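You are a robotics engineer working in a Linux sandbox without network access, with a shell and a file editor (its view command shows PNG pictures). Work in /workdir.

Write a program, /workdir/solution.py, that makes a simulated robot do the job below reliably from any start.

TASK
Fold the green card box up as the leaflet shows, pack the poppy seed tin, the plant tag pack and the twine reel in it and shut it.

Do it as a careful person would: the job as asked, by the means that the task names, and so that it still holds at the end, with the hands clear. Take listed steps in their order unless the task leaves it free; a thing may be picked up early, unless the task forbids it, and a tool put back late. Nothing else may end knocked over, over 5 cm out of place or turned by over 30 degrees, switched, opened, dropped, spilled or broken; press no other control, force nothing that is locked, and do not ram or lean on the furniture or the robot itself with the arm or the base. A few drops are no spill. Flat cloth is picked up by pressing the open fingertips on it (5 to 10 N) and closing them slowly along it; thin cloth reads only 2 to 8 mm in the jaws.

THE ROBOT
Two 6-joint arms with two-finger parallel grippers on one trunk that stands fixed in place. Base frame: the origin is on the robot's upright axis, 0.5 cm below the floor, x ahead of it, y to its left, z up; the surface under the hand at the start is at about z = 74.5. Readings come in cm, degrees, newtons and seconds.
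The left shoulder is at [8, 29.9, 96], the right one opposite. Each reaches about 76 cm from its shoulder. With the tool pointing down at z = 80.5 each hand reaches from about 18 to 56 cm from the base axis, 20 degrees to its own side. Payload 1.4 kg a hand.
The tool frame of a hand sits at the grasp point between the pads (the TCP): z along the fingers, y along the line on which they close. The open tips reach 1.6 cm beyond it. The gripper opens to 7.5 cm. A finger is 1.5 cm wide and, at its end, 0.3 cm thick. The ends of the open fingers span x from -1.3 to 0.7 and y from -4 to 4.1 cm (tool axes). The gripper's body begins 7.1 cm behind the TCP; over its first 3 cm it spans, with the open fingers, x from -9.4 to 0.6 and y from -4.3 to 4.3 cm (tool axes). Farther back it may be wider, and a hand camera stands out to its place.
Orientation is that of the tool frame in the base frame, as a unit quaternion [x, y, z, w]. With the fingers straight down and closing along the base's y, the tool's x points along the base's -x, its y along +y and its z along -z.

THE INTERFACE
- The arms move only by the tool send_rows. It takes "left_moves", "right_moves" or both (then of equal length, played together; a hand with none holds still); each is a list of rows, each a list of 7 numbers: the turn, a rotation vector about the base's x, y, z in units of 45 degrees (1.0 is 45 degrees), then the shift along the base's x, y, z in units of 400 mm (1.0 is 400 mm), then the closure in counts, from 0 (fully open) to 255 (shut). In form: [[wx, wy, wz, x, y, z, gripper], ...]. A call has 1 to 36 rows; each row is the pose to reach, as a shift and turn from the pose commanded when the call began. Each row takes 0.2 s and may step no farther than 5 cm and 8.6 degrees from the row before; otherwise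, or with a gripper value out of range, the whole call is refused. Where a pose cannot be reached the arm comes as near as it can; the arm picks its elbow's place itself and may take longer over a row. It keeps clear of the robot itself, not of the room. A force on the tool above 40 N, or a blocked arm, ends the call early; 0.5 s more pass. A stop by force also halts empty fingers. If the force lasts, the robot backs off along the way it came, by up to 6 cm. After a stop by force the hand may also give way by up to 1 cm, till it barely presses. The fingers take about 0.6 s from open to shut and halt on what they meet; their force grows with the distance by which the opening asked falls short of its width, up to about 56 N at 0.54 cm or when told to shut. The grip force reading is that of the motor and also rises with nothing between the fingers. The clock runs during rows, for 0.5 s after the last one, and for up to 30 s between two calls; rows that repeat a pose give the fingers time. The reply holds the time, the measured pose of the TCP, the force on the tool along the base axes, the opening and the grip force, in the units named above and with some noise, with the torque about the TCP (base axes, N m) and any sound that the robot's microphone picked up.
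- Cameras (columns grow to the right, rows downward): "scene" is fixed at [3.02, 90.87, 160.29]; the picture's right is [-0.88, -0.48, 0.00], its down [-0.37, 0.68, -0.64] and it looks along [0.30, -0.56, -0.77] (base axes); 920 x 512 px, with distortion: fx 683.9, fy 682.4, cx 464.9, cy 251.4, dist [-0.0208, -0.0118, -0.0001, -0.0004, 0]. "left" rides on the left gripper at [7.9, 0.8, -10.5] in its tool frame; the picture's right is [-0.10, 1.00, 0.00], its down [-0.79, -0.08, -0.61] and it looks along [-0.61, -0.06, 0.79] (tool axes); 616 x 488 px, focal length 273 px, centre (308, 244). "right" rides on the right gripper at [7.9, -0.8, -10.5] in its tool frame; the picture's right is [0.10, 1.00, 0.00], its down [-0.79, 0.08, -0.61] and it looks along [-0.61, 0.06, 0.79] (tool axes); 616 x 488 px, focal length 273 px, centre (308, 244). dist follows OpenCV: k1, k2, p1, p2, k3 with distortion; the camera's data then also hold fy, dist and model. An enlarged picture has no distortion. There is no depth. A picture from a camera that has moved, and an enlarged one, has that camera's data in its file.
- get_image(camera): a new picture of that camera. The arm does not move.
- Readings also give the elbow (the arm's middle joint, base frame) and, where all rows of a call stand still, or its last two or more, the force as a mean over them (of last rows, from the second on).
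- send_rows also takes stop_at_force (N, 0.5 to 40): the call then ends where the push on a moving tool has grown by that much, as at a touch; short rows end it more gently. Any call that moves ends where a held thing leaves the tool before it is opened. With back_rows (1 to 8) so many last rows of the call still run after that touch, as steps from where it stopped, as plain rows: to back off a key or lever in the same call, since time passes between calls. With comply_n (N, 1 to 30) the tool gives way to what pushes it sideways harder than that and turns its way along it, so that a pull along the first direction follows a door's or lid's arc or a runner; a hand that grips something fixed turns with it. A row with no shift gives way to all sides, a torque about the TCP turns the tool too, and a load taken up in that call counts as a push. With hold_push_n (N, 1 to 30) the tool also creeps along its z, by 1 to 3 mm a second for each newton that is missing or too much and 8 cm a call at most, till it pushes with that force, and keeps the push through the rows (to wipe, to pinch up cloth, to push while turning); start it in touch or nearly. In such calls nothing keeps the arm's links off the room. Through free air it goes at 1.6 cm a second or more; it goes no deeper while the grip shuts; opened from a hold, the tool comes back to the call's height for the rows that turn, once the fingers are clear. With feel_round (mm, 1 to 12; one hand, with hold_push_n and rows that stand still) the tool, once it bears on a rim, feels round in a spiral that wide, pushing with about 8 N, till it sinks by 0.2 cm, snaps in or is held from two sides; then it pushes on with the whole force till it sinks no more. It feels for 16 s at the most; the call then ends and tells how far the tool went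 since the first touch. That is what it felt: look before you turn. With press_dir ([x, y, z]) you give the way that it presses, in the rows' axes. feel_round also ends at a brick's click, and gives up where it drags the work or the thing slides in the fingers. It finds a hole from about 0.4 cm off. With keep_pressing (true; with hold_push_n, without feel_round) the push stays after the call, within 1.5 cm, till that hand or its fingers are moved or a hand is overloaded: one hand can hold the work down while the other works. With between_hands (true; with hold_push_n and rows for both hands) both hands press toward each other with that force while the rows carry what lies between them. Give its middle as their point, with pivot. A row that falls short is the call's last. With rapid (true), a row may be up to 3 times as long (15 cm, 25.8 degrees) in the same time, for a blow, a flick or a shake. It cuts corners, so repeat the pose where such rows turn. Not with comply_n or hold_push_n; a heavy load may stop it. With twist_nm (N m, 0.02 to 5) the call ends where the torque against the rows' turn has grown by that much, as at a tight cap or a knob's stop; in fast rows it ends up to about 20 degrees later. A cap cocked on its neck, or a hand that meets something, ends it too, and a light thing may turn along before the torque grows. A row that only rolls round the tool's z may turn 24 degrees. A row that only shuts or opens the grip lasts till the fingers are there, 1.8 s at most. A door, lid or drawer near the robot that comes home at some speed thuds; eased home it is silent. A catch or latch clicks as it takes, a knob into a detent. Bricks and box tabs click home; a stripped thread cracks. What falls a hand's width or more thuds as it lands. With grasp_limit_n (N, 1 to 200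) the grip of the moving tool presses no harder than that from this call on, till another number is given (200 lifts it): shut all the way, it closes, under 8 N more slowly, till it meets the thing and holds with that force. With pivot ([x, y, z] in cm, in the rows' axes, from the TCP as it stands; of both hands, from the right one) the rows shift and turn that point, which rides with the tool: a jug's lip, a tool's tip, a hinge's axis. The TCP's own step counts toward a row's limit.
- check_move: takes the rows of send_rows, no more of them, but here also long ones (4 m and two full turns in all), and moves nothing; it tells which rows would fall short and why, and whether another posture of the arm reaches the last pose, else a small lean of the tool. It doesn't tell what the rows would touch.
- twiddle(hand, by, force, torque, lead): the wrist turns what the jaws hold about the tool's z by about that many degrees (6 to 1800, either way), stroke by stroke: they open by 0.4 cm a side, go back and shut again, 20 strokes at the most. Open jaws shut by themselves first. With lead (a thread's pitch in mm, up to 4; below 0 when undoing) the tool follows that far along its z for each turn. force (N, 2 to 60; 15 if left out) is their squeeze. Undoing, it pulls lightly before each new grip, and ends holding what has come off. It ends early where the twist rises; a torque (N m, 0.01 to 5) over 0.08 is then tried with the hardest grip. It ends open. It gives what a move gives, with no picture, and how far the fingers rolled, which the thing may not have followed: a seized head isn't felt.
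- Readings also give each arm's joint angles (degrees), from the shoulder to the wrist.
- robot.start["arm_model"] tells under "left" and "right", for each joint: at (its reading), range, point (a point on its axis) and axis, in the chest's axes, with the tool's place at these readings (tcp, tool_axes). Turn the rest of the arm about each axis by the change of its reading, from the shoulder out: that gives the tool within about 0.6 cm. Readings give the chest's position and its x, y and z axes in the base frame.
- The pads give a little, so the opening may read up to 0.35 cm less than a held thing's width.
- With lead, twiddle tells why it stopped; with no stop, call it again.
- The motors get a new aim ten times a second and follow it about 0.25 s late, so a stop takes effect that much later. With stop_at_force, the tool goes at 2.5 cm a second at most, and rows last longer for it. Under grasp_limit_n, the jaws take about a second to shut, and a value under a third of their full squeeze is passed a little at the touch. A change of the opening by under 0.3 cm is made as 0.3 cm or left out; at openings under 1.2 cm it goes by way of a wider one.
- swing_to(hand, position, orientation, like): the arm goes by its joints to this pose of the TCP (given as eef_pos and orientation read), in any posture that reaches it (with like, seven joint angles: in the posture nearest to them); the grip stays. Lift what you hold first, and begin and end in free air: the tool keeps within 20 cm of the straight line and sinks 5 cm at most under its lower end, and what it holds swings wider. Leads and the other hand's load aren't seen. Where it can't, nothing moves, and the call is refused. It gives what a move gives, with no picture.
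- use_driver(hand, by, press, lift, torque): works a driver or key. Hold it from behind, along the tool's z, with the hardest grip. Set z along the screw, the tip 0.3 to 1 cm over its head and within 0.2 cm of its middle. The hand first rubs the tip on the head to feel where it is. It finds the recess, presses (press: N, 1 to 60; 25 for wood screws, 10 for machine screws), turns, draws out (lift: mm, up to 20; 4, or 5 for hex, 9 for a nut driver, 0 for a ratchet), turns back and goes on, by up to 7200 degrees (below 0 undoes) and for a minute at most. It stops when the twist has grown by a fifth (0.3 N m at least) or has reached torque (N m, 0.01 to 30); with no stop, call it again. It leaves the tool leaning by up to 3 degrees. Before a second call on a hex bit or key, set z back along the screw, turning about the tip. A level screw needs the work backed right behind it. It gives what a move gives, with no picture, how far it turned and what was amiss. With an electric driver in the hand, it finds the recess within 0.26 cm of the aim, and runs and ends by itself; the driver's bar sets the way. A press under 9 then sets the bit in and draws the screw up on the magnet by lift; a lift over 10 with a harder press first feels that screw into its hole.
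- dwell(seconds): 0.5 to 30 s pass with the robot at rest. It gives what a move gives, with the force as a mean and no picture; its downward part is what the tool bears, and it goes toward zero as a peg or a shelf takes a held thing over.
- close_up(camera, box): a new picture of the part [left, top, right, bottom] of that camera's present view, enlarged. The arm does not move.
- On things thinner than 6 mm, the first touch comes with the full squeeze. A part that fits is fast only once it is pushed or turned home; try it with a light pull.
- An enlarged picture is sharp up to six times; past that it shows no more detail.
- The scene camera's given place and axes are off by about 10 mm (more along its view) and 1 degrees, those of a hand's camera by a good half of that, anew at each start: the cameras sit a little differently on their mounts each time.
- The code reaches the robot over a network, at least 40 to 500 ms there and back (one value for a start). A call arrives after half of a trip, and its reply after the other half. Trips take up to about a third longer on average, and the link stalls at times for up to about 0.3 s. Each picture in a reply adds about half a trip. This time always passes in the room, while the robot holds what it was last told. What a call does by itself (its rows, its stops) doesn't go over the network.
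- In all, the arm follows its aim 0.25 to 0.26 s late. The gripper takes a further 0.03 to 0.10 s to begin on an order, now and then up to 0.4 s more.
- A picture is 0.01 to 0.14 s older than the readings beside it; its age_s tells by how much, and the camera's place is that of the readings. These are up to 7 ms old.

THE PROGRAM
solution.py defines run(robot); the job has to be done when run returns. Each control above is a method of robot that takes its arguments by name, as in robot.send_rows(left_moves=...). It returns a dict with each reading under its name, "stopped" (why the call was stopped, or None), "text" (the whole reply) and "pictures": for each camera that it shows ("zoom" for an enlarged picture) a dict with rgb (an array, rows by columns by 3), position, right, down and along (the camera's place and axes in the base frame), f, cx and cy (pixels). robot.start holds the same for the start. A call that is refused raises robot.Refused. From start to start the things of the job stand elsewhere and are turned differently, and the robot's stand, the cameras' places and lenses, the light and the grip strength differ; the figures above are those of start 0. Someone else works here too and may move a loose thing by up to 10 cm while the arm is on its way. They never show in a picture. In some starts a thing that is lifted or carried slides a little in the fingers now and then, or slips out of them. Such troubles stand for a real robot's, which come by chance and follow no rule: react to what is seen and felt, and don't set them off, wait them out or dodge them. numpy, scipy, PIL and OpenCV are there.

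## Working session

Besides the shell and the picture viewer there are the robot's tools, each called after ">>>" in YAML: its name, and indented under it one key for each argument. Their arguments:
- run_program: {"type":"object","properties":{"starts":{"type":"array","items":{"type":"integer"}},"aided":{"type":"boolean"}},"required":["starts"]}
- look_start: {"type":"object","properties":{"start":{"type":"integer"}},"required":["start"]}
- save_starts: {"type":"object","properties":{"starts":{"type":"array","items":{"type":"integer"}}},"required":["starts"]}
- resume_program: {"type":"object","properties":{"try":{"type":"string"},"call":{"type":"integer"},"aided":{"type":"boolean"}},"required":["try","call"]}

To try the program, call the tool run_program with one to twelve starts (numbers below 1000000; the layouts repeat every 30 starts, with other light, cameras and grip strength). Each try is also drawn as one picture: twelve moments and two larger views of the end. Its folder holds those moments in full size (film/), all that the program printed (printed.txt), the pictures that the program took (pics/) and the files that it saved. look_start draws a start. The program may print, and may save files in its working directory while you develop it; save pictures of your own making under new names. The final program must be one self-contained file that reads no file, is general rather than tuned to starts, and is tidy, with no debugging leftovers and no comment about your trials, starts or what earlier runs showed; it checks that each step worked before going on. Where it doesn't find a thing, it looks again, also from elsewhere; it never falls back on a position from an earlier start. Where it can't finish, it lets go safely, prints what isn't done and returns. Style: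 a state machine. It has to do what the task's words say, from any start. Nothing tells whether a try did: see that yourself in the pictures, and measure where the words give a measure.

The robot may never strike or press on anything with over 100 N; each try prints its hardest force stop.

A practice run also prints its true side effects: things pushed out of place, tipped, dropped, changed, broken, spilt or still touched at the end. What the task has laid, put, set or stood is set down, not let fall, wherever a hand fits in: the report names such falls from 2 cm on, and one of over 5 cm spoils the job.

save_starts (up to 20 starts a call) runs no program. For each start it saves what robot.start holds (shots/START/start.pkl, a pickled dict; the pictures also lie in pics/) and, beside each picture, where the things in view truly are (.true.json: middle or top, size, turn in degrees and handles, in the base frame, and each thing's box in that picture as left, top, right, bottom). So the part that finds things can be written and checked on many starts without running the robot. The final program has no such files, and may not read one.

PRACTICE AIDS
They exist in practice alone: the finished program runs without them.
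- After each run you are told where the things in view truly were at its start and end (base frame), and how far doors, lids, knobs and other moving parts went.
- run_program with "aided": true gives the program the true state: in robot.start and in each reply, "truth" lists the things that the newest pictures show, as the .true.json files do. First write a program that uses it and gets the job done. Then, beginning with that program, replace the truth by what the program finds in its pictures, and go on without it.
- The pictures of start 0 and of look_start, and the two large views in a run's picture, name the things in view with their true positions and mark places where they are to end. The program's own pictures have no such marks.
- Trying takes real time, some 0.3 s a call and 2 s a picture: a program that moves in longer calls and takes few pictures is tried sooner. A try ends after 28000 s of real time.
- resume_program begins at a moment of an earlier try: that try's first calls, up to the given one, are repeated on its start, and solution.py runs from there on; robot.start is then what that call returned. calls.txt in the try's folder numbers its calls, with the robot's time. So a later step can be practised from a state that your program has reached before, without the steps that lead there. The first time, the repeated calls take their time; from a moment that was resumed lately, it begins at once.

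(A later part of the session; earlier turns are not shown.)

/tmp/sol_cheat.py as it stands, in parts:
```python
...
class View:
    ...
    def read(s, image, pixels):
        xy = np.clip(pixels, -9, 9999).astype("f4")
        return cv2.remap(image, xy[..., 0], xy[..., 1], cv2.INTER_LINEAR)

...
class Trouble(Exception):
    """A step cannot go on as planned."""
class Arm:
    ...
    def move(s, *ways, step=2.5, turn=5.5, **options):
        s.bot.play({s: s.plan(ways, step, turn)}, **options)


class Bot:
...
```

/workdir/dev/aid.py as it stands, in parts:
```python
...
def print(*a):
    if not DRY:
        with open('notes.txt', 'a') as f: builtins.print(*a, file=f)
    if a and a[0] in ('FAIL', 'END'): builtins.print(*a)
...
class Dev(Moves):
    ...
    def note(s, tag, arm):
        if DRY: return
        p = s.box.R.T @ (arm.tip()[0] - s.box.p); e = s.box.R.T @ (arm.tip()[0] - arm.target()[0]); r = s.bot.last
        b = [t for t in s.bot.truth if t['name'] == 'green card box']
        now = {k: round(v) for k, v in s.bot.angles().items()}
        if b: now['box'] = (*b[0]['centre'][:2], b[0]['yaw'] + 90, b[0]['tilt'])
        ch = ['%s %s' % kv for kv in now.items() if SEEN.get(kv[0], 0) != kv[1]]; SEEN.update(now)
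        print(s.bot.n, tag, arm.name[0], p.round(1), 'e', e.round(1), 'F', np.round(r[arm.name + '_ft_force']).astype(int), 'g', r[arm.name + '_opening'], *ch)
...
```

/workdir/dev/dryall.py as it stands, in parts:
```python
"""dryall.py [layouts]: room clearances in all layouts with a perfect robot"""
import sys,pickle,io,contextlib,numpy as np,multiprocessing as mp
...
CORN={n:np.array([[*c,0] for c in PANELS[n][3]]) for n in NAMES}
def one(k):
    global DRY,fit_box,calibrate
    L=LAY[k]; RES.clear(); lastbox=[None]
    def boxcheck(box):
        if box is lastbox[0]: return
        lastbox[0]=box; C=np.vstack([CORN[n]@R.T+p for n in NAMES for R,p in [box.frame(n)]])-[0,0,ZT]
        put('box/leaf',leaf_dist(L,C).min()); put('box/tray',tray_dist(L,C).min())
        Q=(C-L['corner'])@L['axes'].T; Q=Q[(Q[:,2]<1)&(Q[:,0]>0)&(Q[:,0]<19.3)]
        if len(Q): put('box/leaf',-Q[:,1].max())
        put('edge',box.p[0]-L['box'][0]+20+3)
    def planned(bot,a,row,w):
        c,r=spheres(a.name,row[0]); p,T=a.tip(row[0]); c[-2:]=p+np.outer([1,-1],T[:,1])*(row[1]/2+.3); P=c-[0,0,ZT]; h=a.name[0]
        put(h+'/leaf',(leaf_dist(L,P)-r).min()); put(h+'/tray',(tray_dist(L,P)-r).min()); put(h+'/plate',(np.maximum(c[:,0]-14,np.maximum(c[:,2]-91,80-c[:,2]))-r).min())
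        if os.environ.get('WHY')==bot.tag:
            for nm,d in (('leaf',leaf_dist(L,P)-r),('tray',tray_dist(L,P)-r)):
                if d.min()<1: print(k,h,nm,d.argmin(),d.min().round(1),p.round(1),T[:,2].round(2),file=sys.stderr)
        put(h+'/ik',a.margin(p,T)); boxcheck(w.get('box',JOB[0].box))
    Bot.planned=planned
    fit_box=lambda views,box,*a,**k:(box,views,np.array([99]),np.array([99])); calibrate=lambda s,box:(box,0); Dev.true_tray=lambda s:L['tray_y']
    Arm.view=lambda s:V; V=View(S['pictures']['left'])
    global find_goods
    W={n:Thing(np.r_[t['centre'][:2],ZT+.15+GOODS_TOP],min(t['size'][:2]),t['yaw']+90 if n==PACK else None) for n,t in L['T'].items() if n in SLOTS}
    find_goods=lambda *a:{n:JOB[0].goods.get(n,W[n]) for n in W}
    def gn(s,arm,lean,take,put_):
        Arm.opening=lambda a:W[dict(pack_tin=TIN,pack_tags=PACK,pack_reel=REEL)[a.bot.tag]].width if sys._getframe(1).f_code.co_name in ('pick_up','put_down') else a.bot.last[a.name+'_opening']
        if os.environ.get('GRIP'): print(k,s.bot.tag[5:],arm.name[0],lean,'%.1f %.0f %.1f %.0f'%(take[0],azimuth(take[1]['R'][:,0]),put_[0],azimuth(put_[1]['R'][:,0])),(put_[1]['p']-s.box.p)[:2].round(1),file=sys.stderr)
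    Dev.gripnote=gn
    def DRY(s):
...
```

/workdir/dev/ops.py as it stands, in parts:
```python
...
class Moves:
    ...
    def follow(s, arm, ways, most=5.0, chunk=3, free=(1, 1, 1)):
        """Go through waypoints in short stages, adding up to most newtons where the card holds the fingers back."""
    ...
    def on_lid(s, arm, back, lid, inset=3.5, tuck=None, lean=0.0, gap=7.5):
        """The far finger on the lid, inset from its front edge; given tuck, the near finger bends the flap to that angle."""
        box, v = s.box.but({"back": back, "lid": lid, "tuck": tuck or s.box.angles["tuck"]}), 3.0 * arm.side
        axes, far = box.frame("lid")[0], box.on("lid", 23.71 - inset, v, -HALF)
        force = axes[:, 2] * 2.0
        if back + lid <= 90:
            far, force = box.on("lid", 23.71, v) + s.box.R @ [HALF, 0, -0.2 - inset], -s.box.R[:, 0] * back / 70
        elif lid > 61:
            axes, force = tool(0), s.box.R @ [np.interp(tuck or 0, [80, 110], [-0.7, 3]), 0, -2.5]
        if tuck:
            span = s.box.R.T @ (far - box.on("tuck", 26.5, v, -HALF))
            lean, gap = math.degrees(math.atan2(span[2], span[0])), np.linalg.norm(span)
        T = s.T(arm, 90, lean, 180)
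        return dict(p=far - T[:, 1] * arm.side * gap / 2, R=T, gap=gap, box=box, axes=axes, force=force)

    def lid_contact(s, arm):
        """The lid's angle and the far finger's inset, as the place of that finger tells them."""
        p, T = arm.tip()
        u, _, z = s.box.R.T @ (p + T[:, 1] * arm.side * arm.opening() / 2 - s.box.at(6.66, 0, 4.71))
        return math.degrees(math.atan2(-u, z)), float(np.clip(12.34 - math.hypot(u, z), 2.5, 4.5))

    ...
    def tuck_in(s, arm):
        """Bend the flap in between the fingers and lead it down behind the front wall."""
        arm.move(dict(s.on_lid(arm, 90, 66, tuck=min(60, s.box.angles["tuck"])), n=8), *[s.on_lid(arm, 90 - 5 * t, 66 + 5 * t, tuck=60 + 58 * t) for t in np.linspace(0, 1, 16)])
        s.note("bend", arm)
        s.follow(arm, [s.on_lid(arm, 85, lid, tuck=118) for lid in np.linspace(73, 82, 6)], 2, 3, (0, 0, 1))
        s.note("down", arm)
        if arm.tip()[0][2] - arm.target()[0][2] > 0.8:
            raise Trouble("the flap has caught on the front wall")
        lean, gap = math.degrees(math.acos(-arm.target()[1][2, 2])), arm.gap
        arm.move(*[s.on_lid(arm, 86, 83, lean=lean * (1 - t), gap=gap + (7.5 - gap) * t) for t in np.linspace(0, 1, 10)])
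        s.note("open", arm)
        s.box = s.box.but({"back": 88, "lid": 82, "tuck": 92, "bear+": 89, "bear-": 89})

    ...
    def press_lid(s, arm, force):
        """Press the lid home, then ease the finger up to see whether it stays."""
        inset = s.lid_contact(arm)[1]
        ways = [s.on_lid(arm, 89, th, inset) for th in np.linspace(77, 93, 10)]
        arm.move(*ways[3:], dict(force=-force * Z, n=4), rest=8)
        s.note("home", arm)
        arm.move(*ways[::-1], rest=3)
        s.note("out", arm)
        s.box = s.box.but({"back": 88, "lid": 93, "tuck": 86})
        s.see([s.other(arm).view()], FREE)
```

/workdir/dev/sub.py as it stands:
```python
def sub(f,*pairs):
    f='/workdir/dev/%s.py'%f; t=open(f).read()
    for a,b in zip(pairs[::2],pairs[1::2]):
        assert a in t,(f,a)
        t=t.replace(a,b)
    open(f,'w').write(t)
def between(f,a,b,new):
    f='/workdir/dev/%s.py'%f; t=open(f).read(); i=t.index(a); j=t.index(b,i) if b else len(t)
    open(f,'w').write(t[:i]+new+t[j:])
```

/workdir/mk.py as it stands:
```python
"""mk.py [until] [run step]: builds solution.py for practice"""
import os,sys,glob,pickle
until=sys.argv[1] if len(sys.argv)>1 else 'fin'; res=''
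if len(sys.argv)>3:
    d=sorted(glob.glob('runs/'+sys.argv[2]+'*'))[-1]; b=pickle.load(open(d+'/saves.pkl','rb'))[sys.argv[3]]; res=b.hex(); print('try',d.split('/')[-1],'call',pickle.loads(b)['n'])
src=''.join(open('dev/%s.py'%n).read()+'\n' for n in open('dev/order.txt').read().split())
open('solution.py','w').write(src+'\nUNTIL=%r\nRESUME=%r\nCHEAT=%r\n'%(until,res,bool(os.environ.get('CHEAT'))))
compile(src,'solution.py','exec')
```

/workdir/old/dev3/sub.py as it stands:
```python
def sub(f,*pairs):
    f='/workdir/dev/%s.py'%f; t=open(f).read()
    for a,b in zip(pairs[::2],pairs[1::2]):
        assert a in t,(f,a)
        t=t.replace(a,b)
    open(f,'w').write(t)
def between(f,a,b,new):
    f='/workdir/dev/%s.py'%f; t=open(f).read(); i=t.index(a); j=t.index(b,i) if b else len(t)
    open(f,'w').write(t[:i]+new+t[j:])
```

>>> resume_program:
  try: "081_start4"
  call: 667
  aided: true

```text
start 4: the program ran to its end; ended at 1235 s after 239 calls; force stops 0; side effects: none; picture: runs/082_start4/film.png
truly, at the start (base frame, cm): green card box middle [45.6, 27.3, 73.5], turned -94.0 degrees; poppy seed tin middle [33.5, -1.8, 74.6], turned -86.0 degrees; green card box inside top [45.8, 27.3, 73.6], turned -94.0 degrees; plant tag pack middle [41.8, -1.1, 74.6], turned -82.0 degrees; twine reel middle [50.1, -0.5, 74.7], turned -86.0 degrees; moisture meter middle [27.9, -55.1, 90.3], turned 94.0 degrees; green card box front wall middle [36.6, 27.9, 73.5], turned to -0.0 degrees (shut 90.0, open 0.0); green card box wall top middle [33.9, 28.1, 73.5], turned to -0.0 degrees (shut 90.0, open 0.0); green card box inner wall middle [31.3, 28.3, 73.5], turned to 0.0 degrees (shut 90.0, open 0.0); seedling tray middle [55.2, -57.3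, 92.5], turned 94.0 degrees; green card box left front ear middle [37.2, 39.9, 73.5], turned to -0.0 degrees (shut 90.0, open 0.0); green card box left side middle [46.4, 39.3, 73.5], turned to 0.0 degrees (shut 90.0, open 0.0); green card box right front ear middle [35.6, 16.0, 73.5], turned to -0.0 degrees (shut 90.0, open 0.0); green card box right side middle [44.8, 15.3, 73.5], turned to 0.0 degrees (shut 90.0, open 0.0); green card box back wall middle [54.6, 26.7, 73.5], turned to -0.0 degrees (shut 90.0, open 0.0); green card box left back ear middle [55.4, 38.7, 73.5], turned to 0.0 degrees (shut 90.0, open 0.0)
truly, at the end (base frame, cm): green card box middle [35.8, 20.1, 73.5], turned -82.0 degrees; poppy seed tin middle [39.6, 24.4, 74.5], turned 9.0 degrees; green card box inside top [36.0, 20.1, 73.6], turned -82.0 degrees; plant tag pack middle [34.2, 18.3, 74.5], turned -83.0 degrees; twine reel middle [39.2, 15.5, 74.6], turned -51.0 degrees; green card box right side middle [37.1, 10.5, 75.8], turned to 89.6 degrees (shut 90.0, open 0.0); goods tray middle [45.5, -1.1, 73.9], turned -85.0 degrees; green card box right front ear middle [30.5, 12.5, 75.8], turned to 89.6 degrees (shut 90.0, open 0.0); green card box right lid wing middle [47.4, 12.3, 82.1], turned to 87.5 degrees (shut 90.0, open 0.0); green card box wall top middle [29.5, 19.2, 78.2], turned to 93.1 degrees (shut 90.0, open 0.0); green card box lid flap middle [47.3, 21.7, 88.7], turned to 62.8 degrees (shut 90.0, open 0.0); green card box left lid wing middle [44.8, 30.6, 82.1], turned to 90.6 degrees (shut 90.0, open 0.0); green card box left side middle [34.5, 29.6, 75.8], turned to 90.0 degrees (shut 90.0, open 0.0); green card box right back ear middle [43.3, 14.0, 75.8],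 turned to 85.2 degrees (shut 90.0, open 0.0); green card box front wall middle [29.2, 19.1, 75.8], turned to 89.4 degrees (shut 90.0, open 0.0); green card box inner wall middle [29.9, 19.2, 75.8], turned to 86.0 degrees (shut 90.0, open 0.0)
truly, parts that move: green card box front wall turns from 90 (shut) to 0 (open) degrees: -0 at the start, -0 to 90.6 on the way, 89.4 at the end; green card box wall top turns from 90 (shut) to 0 (open) degrees: -0 at the start, -0 to 98.3 on the way, 93.1 at the end; green card box inner wall turns from 90 (shut) to 0 (open) degrees: 0 at the start, 0 to 103.3 on the way, 86 at the end; green card box left front ear turns from 90 (shut) to 0 (open) degrees: -0 at the start, -19.7 to 123.8 on the way, 89.6 at the end; green card box left side turns from 90 (shut) to 0 (open) degrees: 0 at the start, 0 to 143.2 on the way, 90 at the end; green card box right front ear turns from 90 (shut) to 0 (open) degrees: -0 at the start, -7.1 to 113 on the way, 89.6 at the end; green card box right side turns from 90 (shut) to 0 (open) degrees: 0 at the start, 0 to 137.9 on the way, 89.6 at the end; green card box back wall turns from 90 (shut) to 0 (open) degrees: -0 at the start, -0.8 to 90.6 on the way, 24.4 at the end
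FAIL shut_lid 815 Trouble('the card does not give way')
FAIL shut_lid 862 Trouble('the card does not give way')
FAIL shut_lid 891 Trouble('the card does not give way')
FAIL shut_lid
END {'shut_lid': 6, 'recover': 3} shut_lid
```

```bash
cd /workdir; cat $(ls -d runs/* | tail -1)/notes.txt | cut -c1-170
```

```text
== shut_lid 1 667 t 923.0
673 hold r [-6.6 -8.2  4.5] e [-0.4 -0.2 -0.6] F [-1 -5 17] g 0.0 front 89 top 90 inner 89 fear+ 90 side+ 90 fear- 90 side- 89 back 34 bear+ 87 bear- 85 wing- 92 wing+ 94
691 up 66 3.9 l [-4.7  2.9  8.1] e [ 0.4 -0.1 -0.4] F [1 0 3] g 7.27 back 91 bear+ 89 bear- 90 lid 67 box (36.7, 18.8, 1.0, 0)
693 bend l [-2.4  2.9  7.7] e [ 0.2 -0.1  0.1] F [1 0 1] g 3.53 lid 73 tuck 112 box (37.1, 18.6, -1.0, 0)
697 down l [-2.8  2.9  5.6] e [ 0.2 -0.1 -0.2] F [0 0 3] g 3.55 wing- 91 lid 83 tuck 113 box (37.2, 18.5, -2.0, 0)
699 open l [-3.7  2.7  6.7] e [ 1.7 -0.3  0.2] F [0 1 3] g 7.49 lid 74 tuck 90 box (36.4, 19.1, 3.0, 0)
704 LOOK 0 0.60 [36.8 19.4] 3 err [-0.2  0.5] -1.6 fear+ 84/90 top 74/90 inner 100/89 back 90/90 lid 75/75 tuck 94/75
706 home l [-4.   2.2  5.2] e [ 0.8 -0.8  0.7] F [-1 -1 22] g 7.45 front 90 back 88 bear+ 90 lid 89 tuck 24 box (35.2, 19.7, 5.0, 0)
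708 out l [-4.8  2.7  6.6] e [-0.2 -0.3 -0.2] F [ 0 -1 -2] g 7.47 front 89 back 90 lid 78 tuck 47 box (35.1, 19.7, 5.0, 0)
709 LOOK 1 0.53 [36.1 19.9] 5 err [-0.4  0.6] -1.7 fear+ 84/90 top 73/90 inner 100/89 back 88/90 lid 80/78 tuck 84/47
711 home l [-4.5  2.5  5.2] e [ 0.4 -0.5  0.6] F [-2 -2 27] g 7.45 front 90 back 87 bear+ 89 lid 91 tuck 10
713 out l [-4.8  2.8  6.6] e [-0.3 -0.2 -0.1] F [-1 -1 -2] g 7.47 front 89 back 88 bear+ 90 lid 81 tuck 32
714 LOOK 2 0.47 [36.  19.9] 5 err [-0.5  0.6] -1.5 fear+ 84/90 top 73/90 inner 100/89 back 84/88 lid 84/81 tuck 83/32
716 home l [-5.3  3.   4.9] e [-0.4  0.   0.3] F [-4  0 30] g 7.45 front 90 back 87 bear+ 89 lid 91 tuck 5
718 out l [-4.9  2.9  6.5] e [-0.3 -0.1 -0.2] F [ 0 -1  0] g 7.47 front 89 back 86 lid 84 tuck 27
719 LOOK 3 0.45 [36.  19.9] 5 err [-0.6  0.5] -1.3 fear+ 84/90 top 73/90 inner 100/89 back 84/86 lid 86/84 tuck 85/27
725 LOOK 4 0.66 [36.2 19.6] 6 err [-0.1  0.1] 0.5 fear+ 85/90 fear- 84/90 top 72/90 inner 100/89 back 50/86 lid 58/55 tuck 88/33
== shut_lid 2 725 t 999.4
731 hold r [-6.5 -8.4  4.6] e [-0.3 -0.2 -0.5] F [-2 -1 16] g 0.0 back 52 bear+ 88 bear- 87 lid 55 tuck 33 box (35.1, 19.9, 6.0, 0)
741 up 34 4.5 l [-0.9  3.2  9.7] e [4.2 0.2 1.3] F [ 4  5 10] g 7.51 bear+ 95 wing- 89 wing+ 93 lid 59 box (34.4, 20.2, 10.0, 0)
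TEXT 743 ['stopped in row 9 (left hand): left']
TEXT 745 ['stopped in row 9 (left hand): left']
747 bend l [-1.6  2.4  8.3] e [ 1.  -0.6  0.6] F [ 2 -1  1] g 3.44 front 90 side- 91 back 72 wing- 92 wing+ 92 lid 65 tuck -10 box (34.3, 20.3, 10.0, 0)
751 down l [-2.5  2.4  5.9] e [ 0.5 -0.6  0.2] F [-1 -1  4] g 3.46 wing- 90 wing+ 91 lid 78 tuck -24
753 open l [-4.2  2.6  6.6] e [ 1.2 -0.4  0.1] F [-1  1  2] g 7.51 top 91 tuck -38
758 LOOK 5 0.58 [35.5 20.5] 10 err [0.  0.4] -0.4 fear+ 84/90 fear- 83/90 bear+ 89/95 top 70/91 inner 100/89 back 89/89 lid 75/76 tuck 92/-40
760 home l [-3.7  1.7  4.5] e [ 1.1 -1.3 -0.1] F [ 0 -2 15] g 7.51 front 89 back 87 bear+ 89 lid 96 tuck -63 box (34.2, 20.3, 10.0, 0)
762 out l [-4.8  2.5  6.8] e [-0.3 -0.5  0. ] F [ 0 -1 -2] g 7.51 back 86 lid 82 tuck -22 box (34.2, 20.5, 10.0, 0)
763 LOOK 6 0.61 [35.3 20.5] 9 err [-0.1  0.3] -0.8 fear+ 84/90 fear- 84/90 top 67/91 inner 100/89 back 87/86 lid 82/82 tuck 87/-22
765 home l [-5.   2.4  4.5] e [-0.1 -0.6 -0.1] F [-2  0 20] g 7.47 back 87 lid 96 tuck -68 box (34.1, 20.6, 10.0, 0)
767 out l [-5.2  2.7  6.7] e [-0.5 -0.3 -0.1] F [-1 -1 -1] g 7.51 back 86 lid 83 tuck -15
768 LOOK 7 0.57 [35.3 20.7] 9 err [-0.   0.4] -1.1 fear+ 84/90 fear- 84/90 top 66/91 inner 100/89 back 87/86 lid 78/83 tuck 86/-15
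770 home l [-5.5  2.5  4.4] e [-0.1 -0.5 -0.2] F [-4 -2 23] g 7.47 back 87 lid 96 tuck -68 box (34.1, 20.7, 9.0, 0)
772 out l [-5.5  2.7  6.9] e [-0.5 -0.3 -0. ] F [ 0 -1 -2] g 7.51 back 86 wing- 89 lid 82 tuck -14
773 LOOK 8 0.70 [35.4 20.9] 9 err [0.  0.6] -1.1 fear+ 84/90 fear- 84/90 top 65/91 inner 100/89 back 72/86 lid 96/82 tuck 87/-14
779 LOOK 9 0.57 [35.2 20.7] 10 err [-0.   0.1] 0.5 fear- 84/90 top 60/91 inner 96/89 back 76/86 lid 22/58 tuck 84/-12
== shut_lid 3 779 t 1072.2
783 pinch l [ 0.3 -9.8  2.2] e [ 0.3 -0.1 -0.3] F [2 1 1] g 0.2 side- 90 back 13 bear+ 88 bear- 85 lid 54 tuck -12 box (33.8, 20.9, 12.0, 0)
793 LOOK 10 0.77 [38.3 19.4] 0 err [-0.2  0. ] -0.1 fear+ 84/90 top 61/91 inner 95/89 back 17/14 lid 50/54 tuck 68/63
799 hold r [-6.2 -8.1  4.4] e [ 0.1 -0.2 -0.7] F [-2 -6 18] g 0.0 front 90 side- 89 back 14 tuck 63 box (37.3, 19.7, 0.0, 0)
815 stuck l [-0.5  3.8 11.9] e [3.3 0.8 1.4] F [9 4 6] g 7.51 inner 88 back 27 bear- 108 lid 69 box (36.4, 20.4, 6.0, 0)
FAIL shut_lid 815 Trouble('the card does not give way')
== recover 1 815 t 1120.9
830 LOOK 11 0.65 [33.5 17.6] 6 err [-0.2 -0. ] 0.5 fear+ 84/90 top 59/93 back 23/22 lid 50/51
== shut_lid 4 830 t 1136.7
834 pinch l [-0.1 -9.9  2.4] e [-0.1 -0.2 -0.2] F [0 0 3] g 0.2 front 89 top 93 inner 86 side- 90 back 21 bear+ 84 bear- 84 wing- 88 lid 51 box (32.4, 17.6, 7.0, 0)
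844 LOOK 12 0.69 [38.6 19. ] -1 err [-0.1 -0. ] 0.0 fear+ 84/90 top 59/93 back 22/21 lid 50/51
850 hold r [-6.1 -8.   4.5] e [ 0.2 -0.2 -0.6] F [-1 -6 19] g 0.0 box (37.5, 19.4, 0.0, 0)
862 stuck l [-0.5  4.1 11.6] e [3.5 1.1 1.5] F [8 5 6] g 7.51 front 90 back 30 bear+ 87 bear- 96 lid 70 box (36.2, 20.2, 7.0, 0)
FAIL shut_lid 862 Trouble('the card does not give way')
== recover 2 862 t 1184.8
877 LOOK 13 0.71 [37.3 19.7] 6 err [ 0. -0.] 0.1 fear+ 85/90 fear- 84/90 top 60/93 back 25/24 lid 54/55
== shut_lid 5 877 t 1201.1
883 hold r [-6.4 -8.   4.5] e [-0.2 -0.  -0.6] F [-2 -5 17] g 0.0 front 89 back 24 bear- 85 lid 55 box (36.2, 20.1, 7.0, 0)
891 stuck l [ 0.4  3.3 12.3] e [2.7 0.3 1.2] F [7 3 3] g 7.51 front 90 back 36 lid 70 box (36.0, 20.2, 7.0, 3)
FAIL shut_lid 891 Trouble('the card does not give way')
== recover 3 891 t 1219.1
906 LOOK 14 0.73 [36.9 19.8] 8 err [-0.1  0. ] 0.1 fear+ 84/90 fear- 83/90 top 60/93 back 25/24 lid 54/55
== shut_lid 6 906 t 1234.8
FAIL shut_lid
END {'shut_lid': 6, 'recover': 3} shut_lid
```

```bash
cd /workdir; cat > /tmp/e.py <<'E'
from sub import *
sub('ops',"[-0.7, 3]), 0, -2.5]","[-0.7, 3]), 0, -np.interp(back + lid, [165, 172], [2.5, 5])]",
"""        arm.move(*[s.on_lid(arm, 86, 83, lean=lean * (1 - t), gap=gap + (7.5 - gap) * t) for t in np.linspace(0, 1, 10)])
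        s.note("open", arm)
""","""        arm.move(*[s.on_lid(arm, 86, 83, lean=lean - (lean + 5) * t, gap=gap + (4.2 - gap) * t) for t in np.linspace(0, 1, 10)])
        s.note("level", arm)
        s.follow(arm, [s.on_lid(arm, 87, 83 + 6 * t, lean=-5, gap=4.2 + 3.3 * t) for t in np.linspace(0, 1, 6)], 2, 6, (0, 0, 1))
        s.note("open %.0f %.1f" % s.lid_contact(arm), arm)
        if s.lid_contact(arm)[0] < 78:
            raise Trouble("the flap has not stayed behind the front wall")
""",'{"back": 88, "lid": 82, "tuck": 92, "bear+"','{"back": 87, "lid": 88, "tuck": 90, "bear+"',
"s.on_lid(arm, 89, th, inset) for","s.on_lid(arm, 89, th, inset, lean=-5) for")
s=open('dryall.py').read()
s=s.replace("    Bot.planned=planned\n","    Bot.planned=planned\n    Arm.tip=lambda a,q=None:TIP0(a,a.aim if q is None and a.bot.tag=='shut_lid' else q)\n").replace("def one(k):","TIP0=Arm.tip\ndef one(k):")
open('dryall.py','w').write(s)
E
cd dev; PYTHONPATH=. python3 /tmp/e.py; cd ..; CHEAT=1 python3 mk.py fin; OMP_NUM_THREADS=1 python3 dev/dryall.py 0 4 18 27 | grep -E "shut|FAIL" | cut -c1-200;  python3 mk.py fin 081_start4 shut_lid
```

```text
try 081_start4 call 667
```

>>> resume_program:
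  try: "081_start4"
  call: 667
  aided: true

```text
start 4: the program ran to its end; ended at 989 s after 54 calls; force stops 0; side effects: none; picture: runs/083_start4/film.png
truly, at the start (base frame, cm): green card box middle [45.6, 27.3, 73.5], turned -94.0 degrees; poppy seed tin middle [33.5, -1.8, 74.6], turned -86.0 degrees; green card box inside top [45.8, 27.3, 73.6], turned -94.0 degrees; plant tag pack middle [41.8, -1.1, 74.6], turned -82.0 degrees; twine reel middle [50.1, -0.5, 74.7], turned -86.0 degrees; moisture meter middle [27.9, -55.1, 90.3], turned 94.0 degrees; green card box front wall middle [36.6, 27.9, 73.5], turned to -0.0 degrees (shut 90.0, open 0.0); green card box wall top middle [33.9, 28.1, 73.5], turned to -0.0 degrees (shut 90.0, open 0.0); green card box inner wall middle [31.3, 28.3, 73.5], turned to 0.0 degrees (shut 90.0, open 0.0); seedling tray middle [55.2, -57.3, 92.5], turned 94.0 degrees; green card box left front ear middle [37.2, 39.9, 73.5], turned to -0.0 degrees (shut 90.0, open 0.0); green card box left side middle [46.4, 39.3, 73.5], turned to 0.0 degrees (shut 90.0, open 0.0); green card box right front ear middle [35.6, 16.0, 73.5], turned to -0.0 degrees (shut 90.0, open 0.0); green card box right side middle [44.8, 15.3, 73.5], turned to 0.0 degrees (shut 90.0, open 0.0); green card box back wall middle [54.6, 26.7, 73.5], turned to -0.0 degrees (shut 90.0, open 0.0); green card box left back ear middle [55.4, 38.7, 73.5], turned to 0.0 degrees (shut 90.0, open 0.0)
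truly, at the end (base frame, cm): moisture meter middle [27.9, -55.1, 90.3], turned 94.0 degrees; green card box left side middle [37.3, 28.3, 75.8], turned to 90.5 degrees (shut 90.0, open 0.0); green card box left lid wing middle [37.8, 27.7, 76.1], turned to 93.4 degrees (shut 90.0, open 0.0); green card box wall top middle [30.7, 18.8, 78.2], turned to 90.5 degrees (shut 90.0, open 0.0); green card box lid middle [37.8, 18.6, 77.8], turned to 95.5 degrees (shut 90.0, open 0.0); green card box front wall middle [30.4, 18.8, 75.8], turned to 89.4 degrees (shut 90.0, open 0.0); green card box lid flap middle [31.6, 18.8, 75.6], turned to 84.1 degrees (shut 90.0, open 0.0); green card box back wall middle [43.9, 18.5, 75.8], turned to 87.5 degrees (shut 90.0, open 0.0); green card box right side middle [36.9, 9.0, 75.8], turned to 89.8 degrees (shut 90.0, open 0.0); seedling tray middle [55.2, -57.3, 92.5], turned 94.0 degrees; copper watering jug middle [7.2, -63.1, 95.6], turned -66.0 degrees; goods tray middle [45.5, -1.1, 73.9], turned -85.0 degrees
truly, parts that move: green card box front wall turns from 90 (shut) to 0 (open) degrees: -0 at the start, -0 to 89.4 on the way, 89.4 at the end; green card box wall top turns from 90 (shut) to 0 (open) degrees: -0 at the start, -0 to 90.5 on the way, 90.5 at the end; green card box inner wall turns from 90 (shut) to 0 (open) degrees: 0 at the start, 0 to 88.7 on the way, 88.7 at the end; green card box left front ear turns from 90 (shut) to 0 (open) degrees: -0 at the start, -0 to -0 on the way, -0 at the end; green card box left side turns from 90 (shut) to 0 (open) degrees: 0 at the start, 0 to 90.5 on the way, 90.5 at the end; green card box right front ear turns from 90 (shut) to 0 (open) degrees: -0 at the start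, -0 to 89.6 on the way, 89.6 at the end; green card box right side turns from 90 (shut) to 0 (open) degrees: 0 at the start, 0 to 89.8 on the way, 89.8 at the end; green card box back wall turns from 90 (shut) to 0 (open) degrees: -0 at the start, -0 to 90.6 on the way, 87.5 at the end
END {} finish
```

```bash
cd /workdir; cat $(ls -d runs/* | tail -1)/notes.txt | cut -c1-170 | head -24
```

```text
== shut_lid 1 667 t 923.0
673 hold r [-6.6 -8.2  4.5] e [-0.3 -0.2 -0.6] F [-2 -5 17] g 0.0 front 89 top 90 inner 89 fear+ 90 side+ 90 fear- 90 side- 89 back 34 bear+ 87 bear- 85 wing- 92 wing+ 94
691 up 66 3.8 l [-4.8  2.8  8.1] e [ 0.3 -0.2 -0.3] F [1 2 2] g 7.27 back 91 bear+ 89 bear- 90 lid 67 box (36.7, 18.8, 1.0, 0)
693 bend l [-2.4  2.9  7.7] e [ 0.1 -0.1  0. ] F [1 0 0] g 3.46 back 85 lid 73 tuck 113 box (37.1, 18.6, -1.0, 0)
697 down l [-2.8  2.8  5.6] e [ 0.2 -0.2 -0.2] F [-1  0  3] g 3.46 back 86 wing- 91 lid 83 tuck 115 box (37.1, 18.6, -2.0, 0)
699 level l [-3.6  3.   6.6] e [ 0.2 -0.  -0.1] F [-2  0  4] g 4.09 lid 85 tuck 92 box (37.1, 18.6, -1.0, 0)
701 open 79 4.0 l [-5.2  2.8  6.5] e [ 0.4 -0.2  0.7] F [ 1  0 10] g 7.49 bear- 89
706 LOOK 0 0.76 [38.3 18.8] -2 err [-0.   0.4] -0.2 top 73/90 inner 100/89 back 88/87 lid 86/87
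708 home l [-5.9  2.7  4.9] e [-0.1 -0.3  0. ] F [-2 -1 17] g 7.45 back 88 wing+ 93 lid 96 tuck 84 box (37.1, 18.7, -1.0, 0)
710 out l [-6.1  3.   7. ] e [-0.5 -0.  -0.3] F [ 0  0 -2] g 7.51
711 LOOK 1 0.76 [38.6 19.4] -1 err [0.3 1. ] 0.1 top 71/90 inner 100/89 back 75/88 lid 106/96
717 LOOK 2 0.82 [38.3 18.3] -1 err [ 0.  -0.1] 0.3 fear+ 84/90 top 72/90 inner 101/89 back 87/88 lid 100/96
== shut_lid 2 717 t 982.1
== finish 1 717 t 982.1
END {} finish
```

```bash
cd /workdir; sed -i 's/if s.lid_contact(arm)\[0\] < 78:/if s.lid_contact(arm)[0] < 76:/' dev/ops.py; python3 mk.py fin
cat > an.py <<'E'
"""an.py RUN: anomalies in the notes of a run's starts"""
import sys,glob,re
for d in sorted(glob.glob('runs/'+sys.argv[1]+'*')):
    try: L=open(d+'/notes.txt').read().split('\n')
    except FileNotFoundError: continue
    print('#',d[5:]); st=''
    for l in L:
        if l.startswith('=='):
            st=l.split()[1]
            if int(l.split()[2])>2 and st not in('place_blank',): print('  ',l[:40])
        m=re.match(r'\d+ LOOK \d+ ([\d.]+) .*?(?:err \[ *(\S+) +(\S+?) *\] (\S+)|$)',l)
        if m and (float(m[1])<.55 or m[2] and (max(abs(float(m[2])),abs(float(m[3])))>.75 or abs(float(m[4]))>2) and st not in('find_blank','place_blank','shut_lid')): print('  ',st,l[:130])
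        if l.startswith(('FAIL','END')) or l.startswith('TEXT') and 'click' not in l: print('  ',st,l[:150])
E
```

```text
(no output)
```

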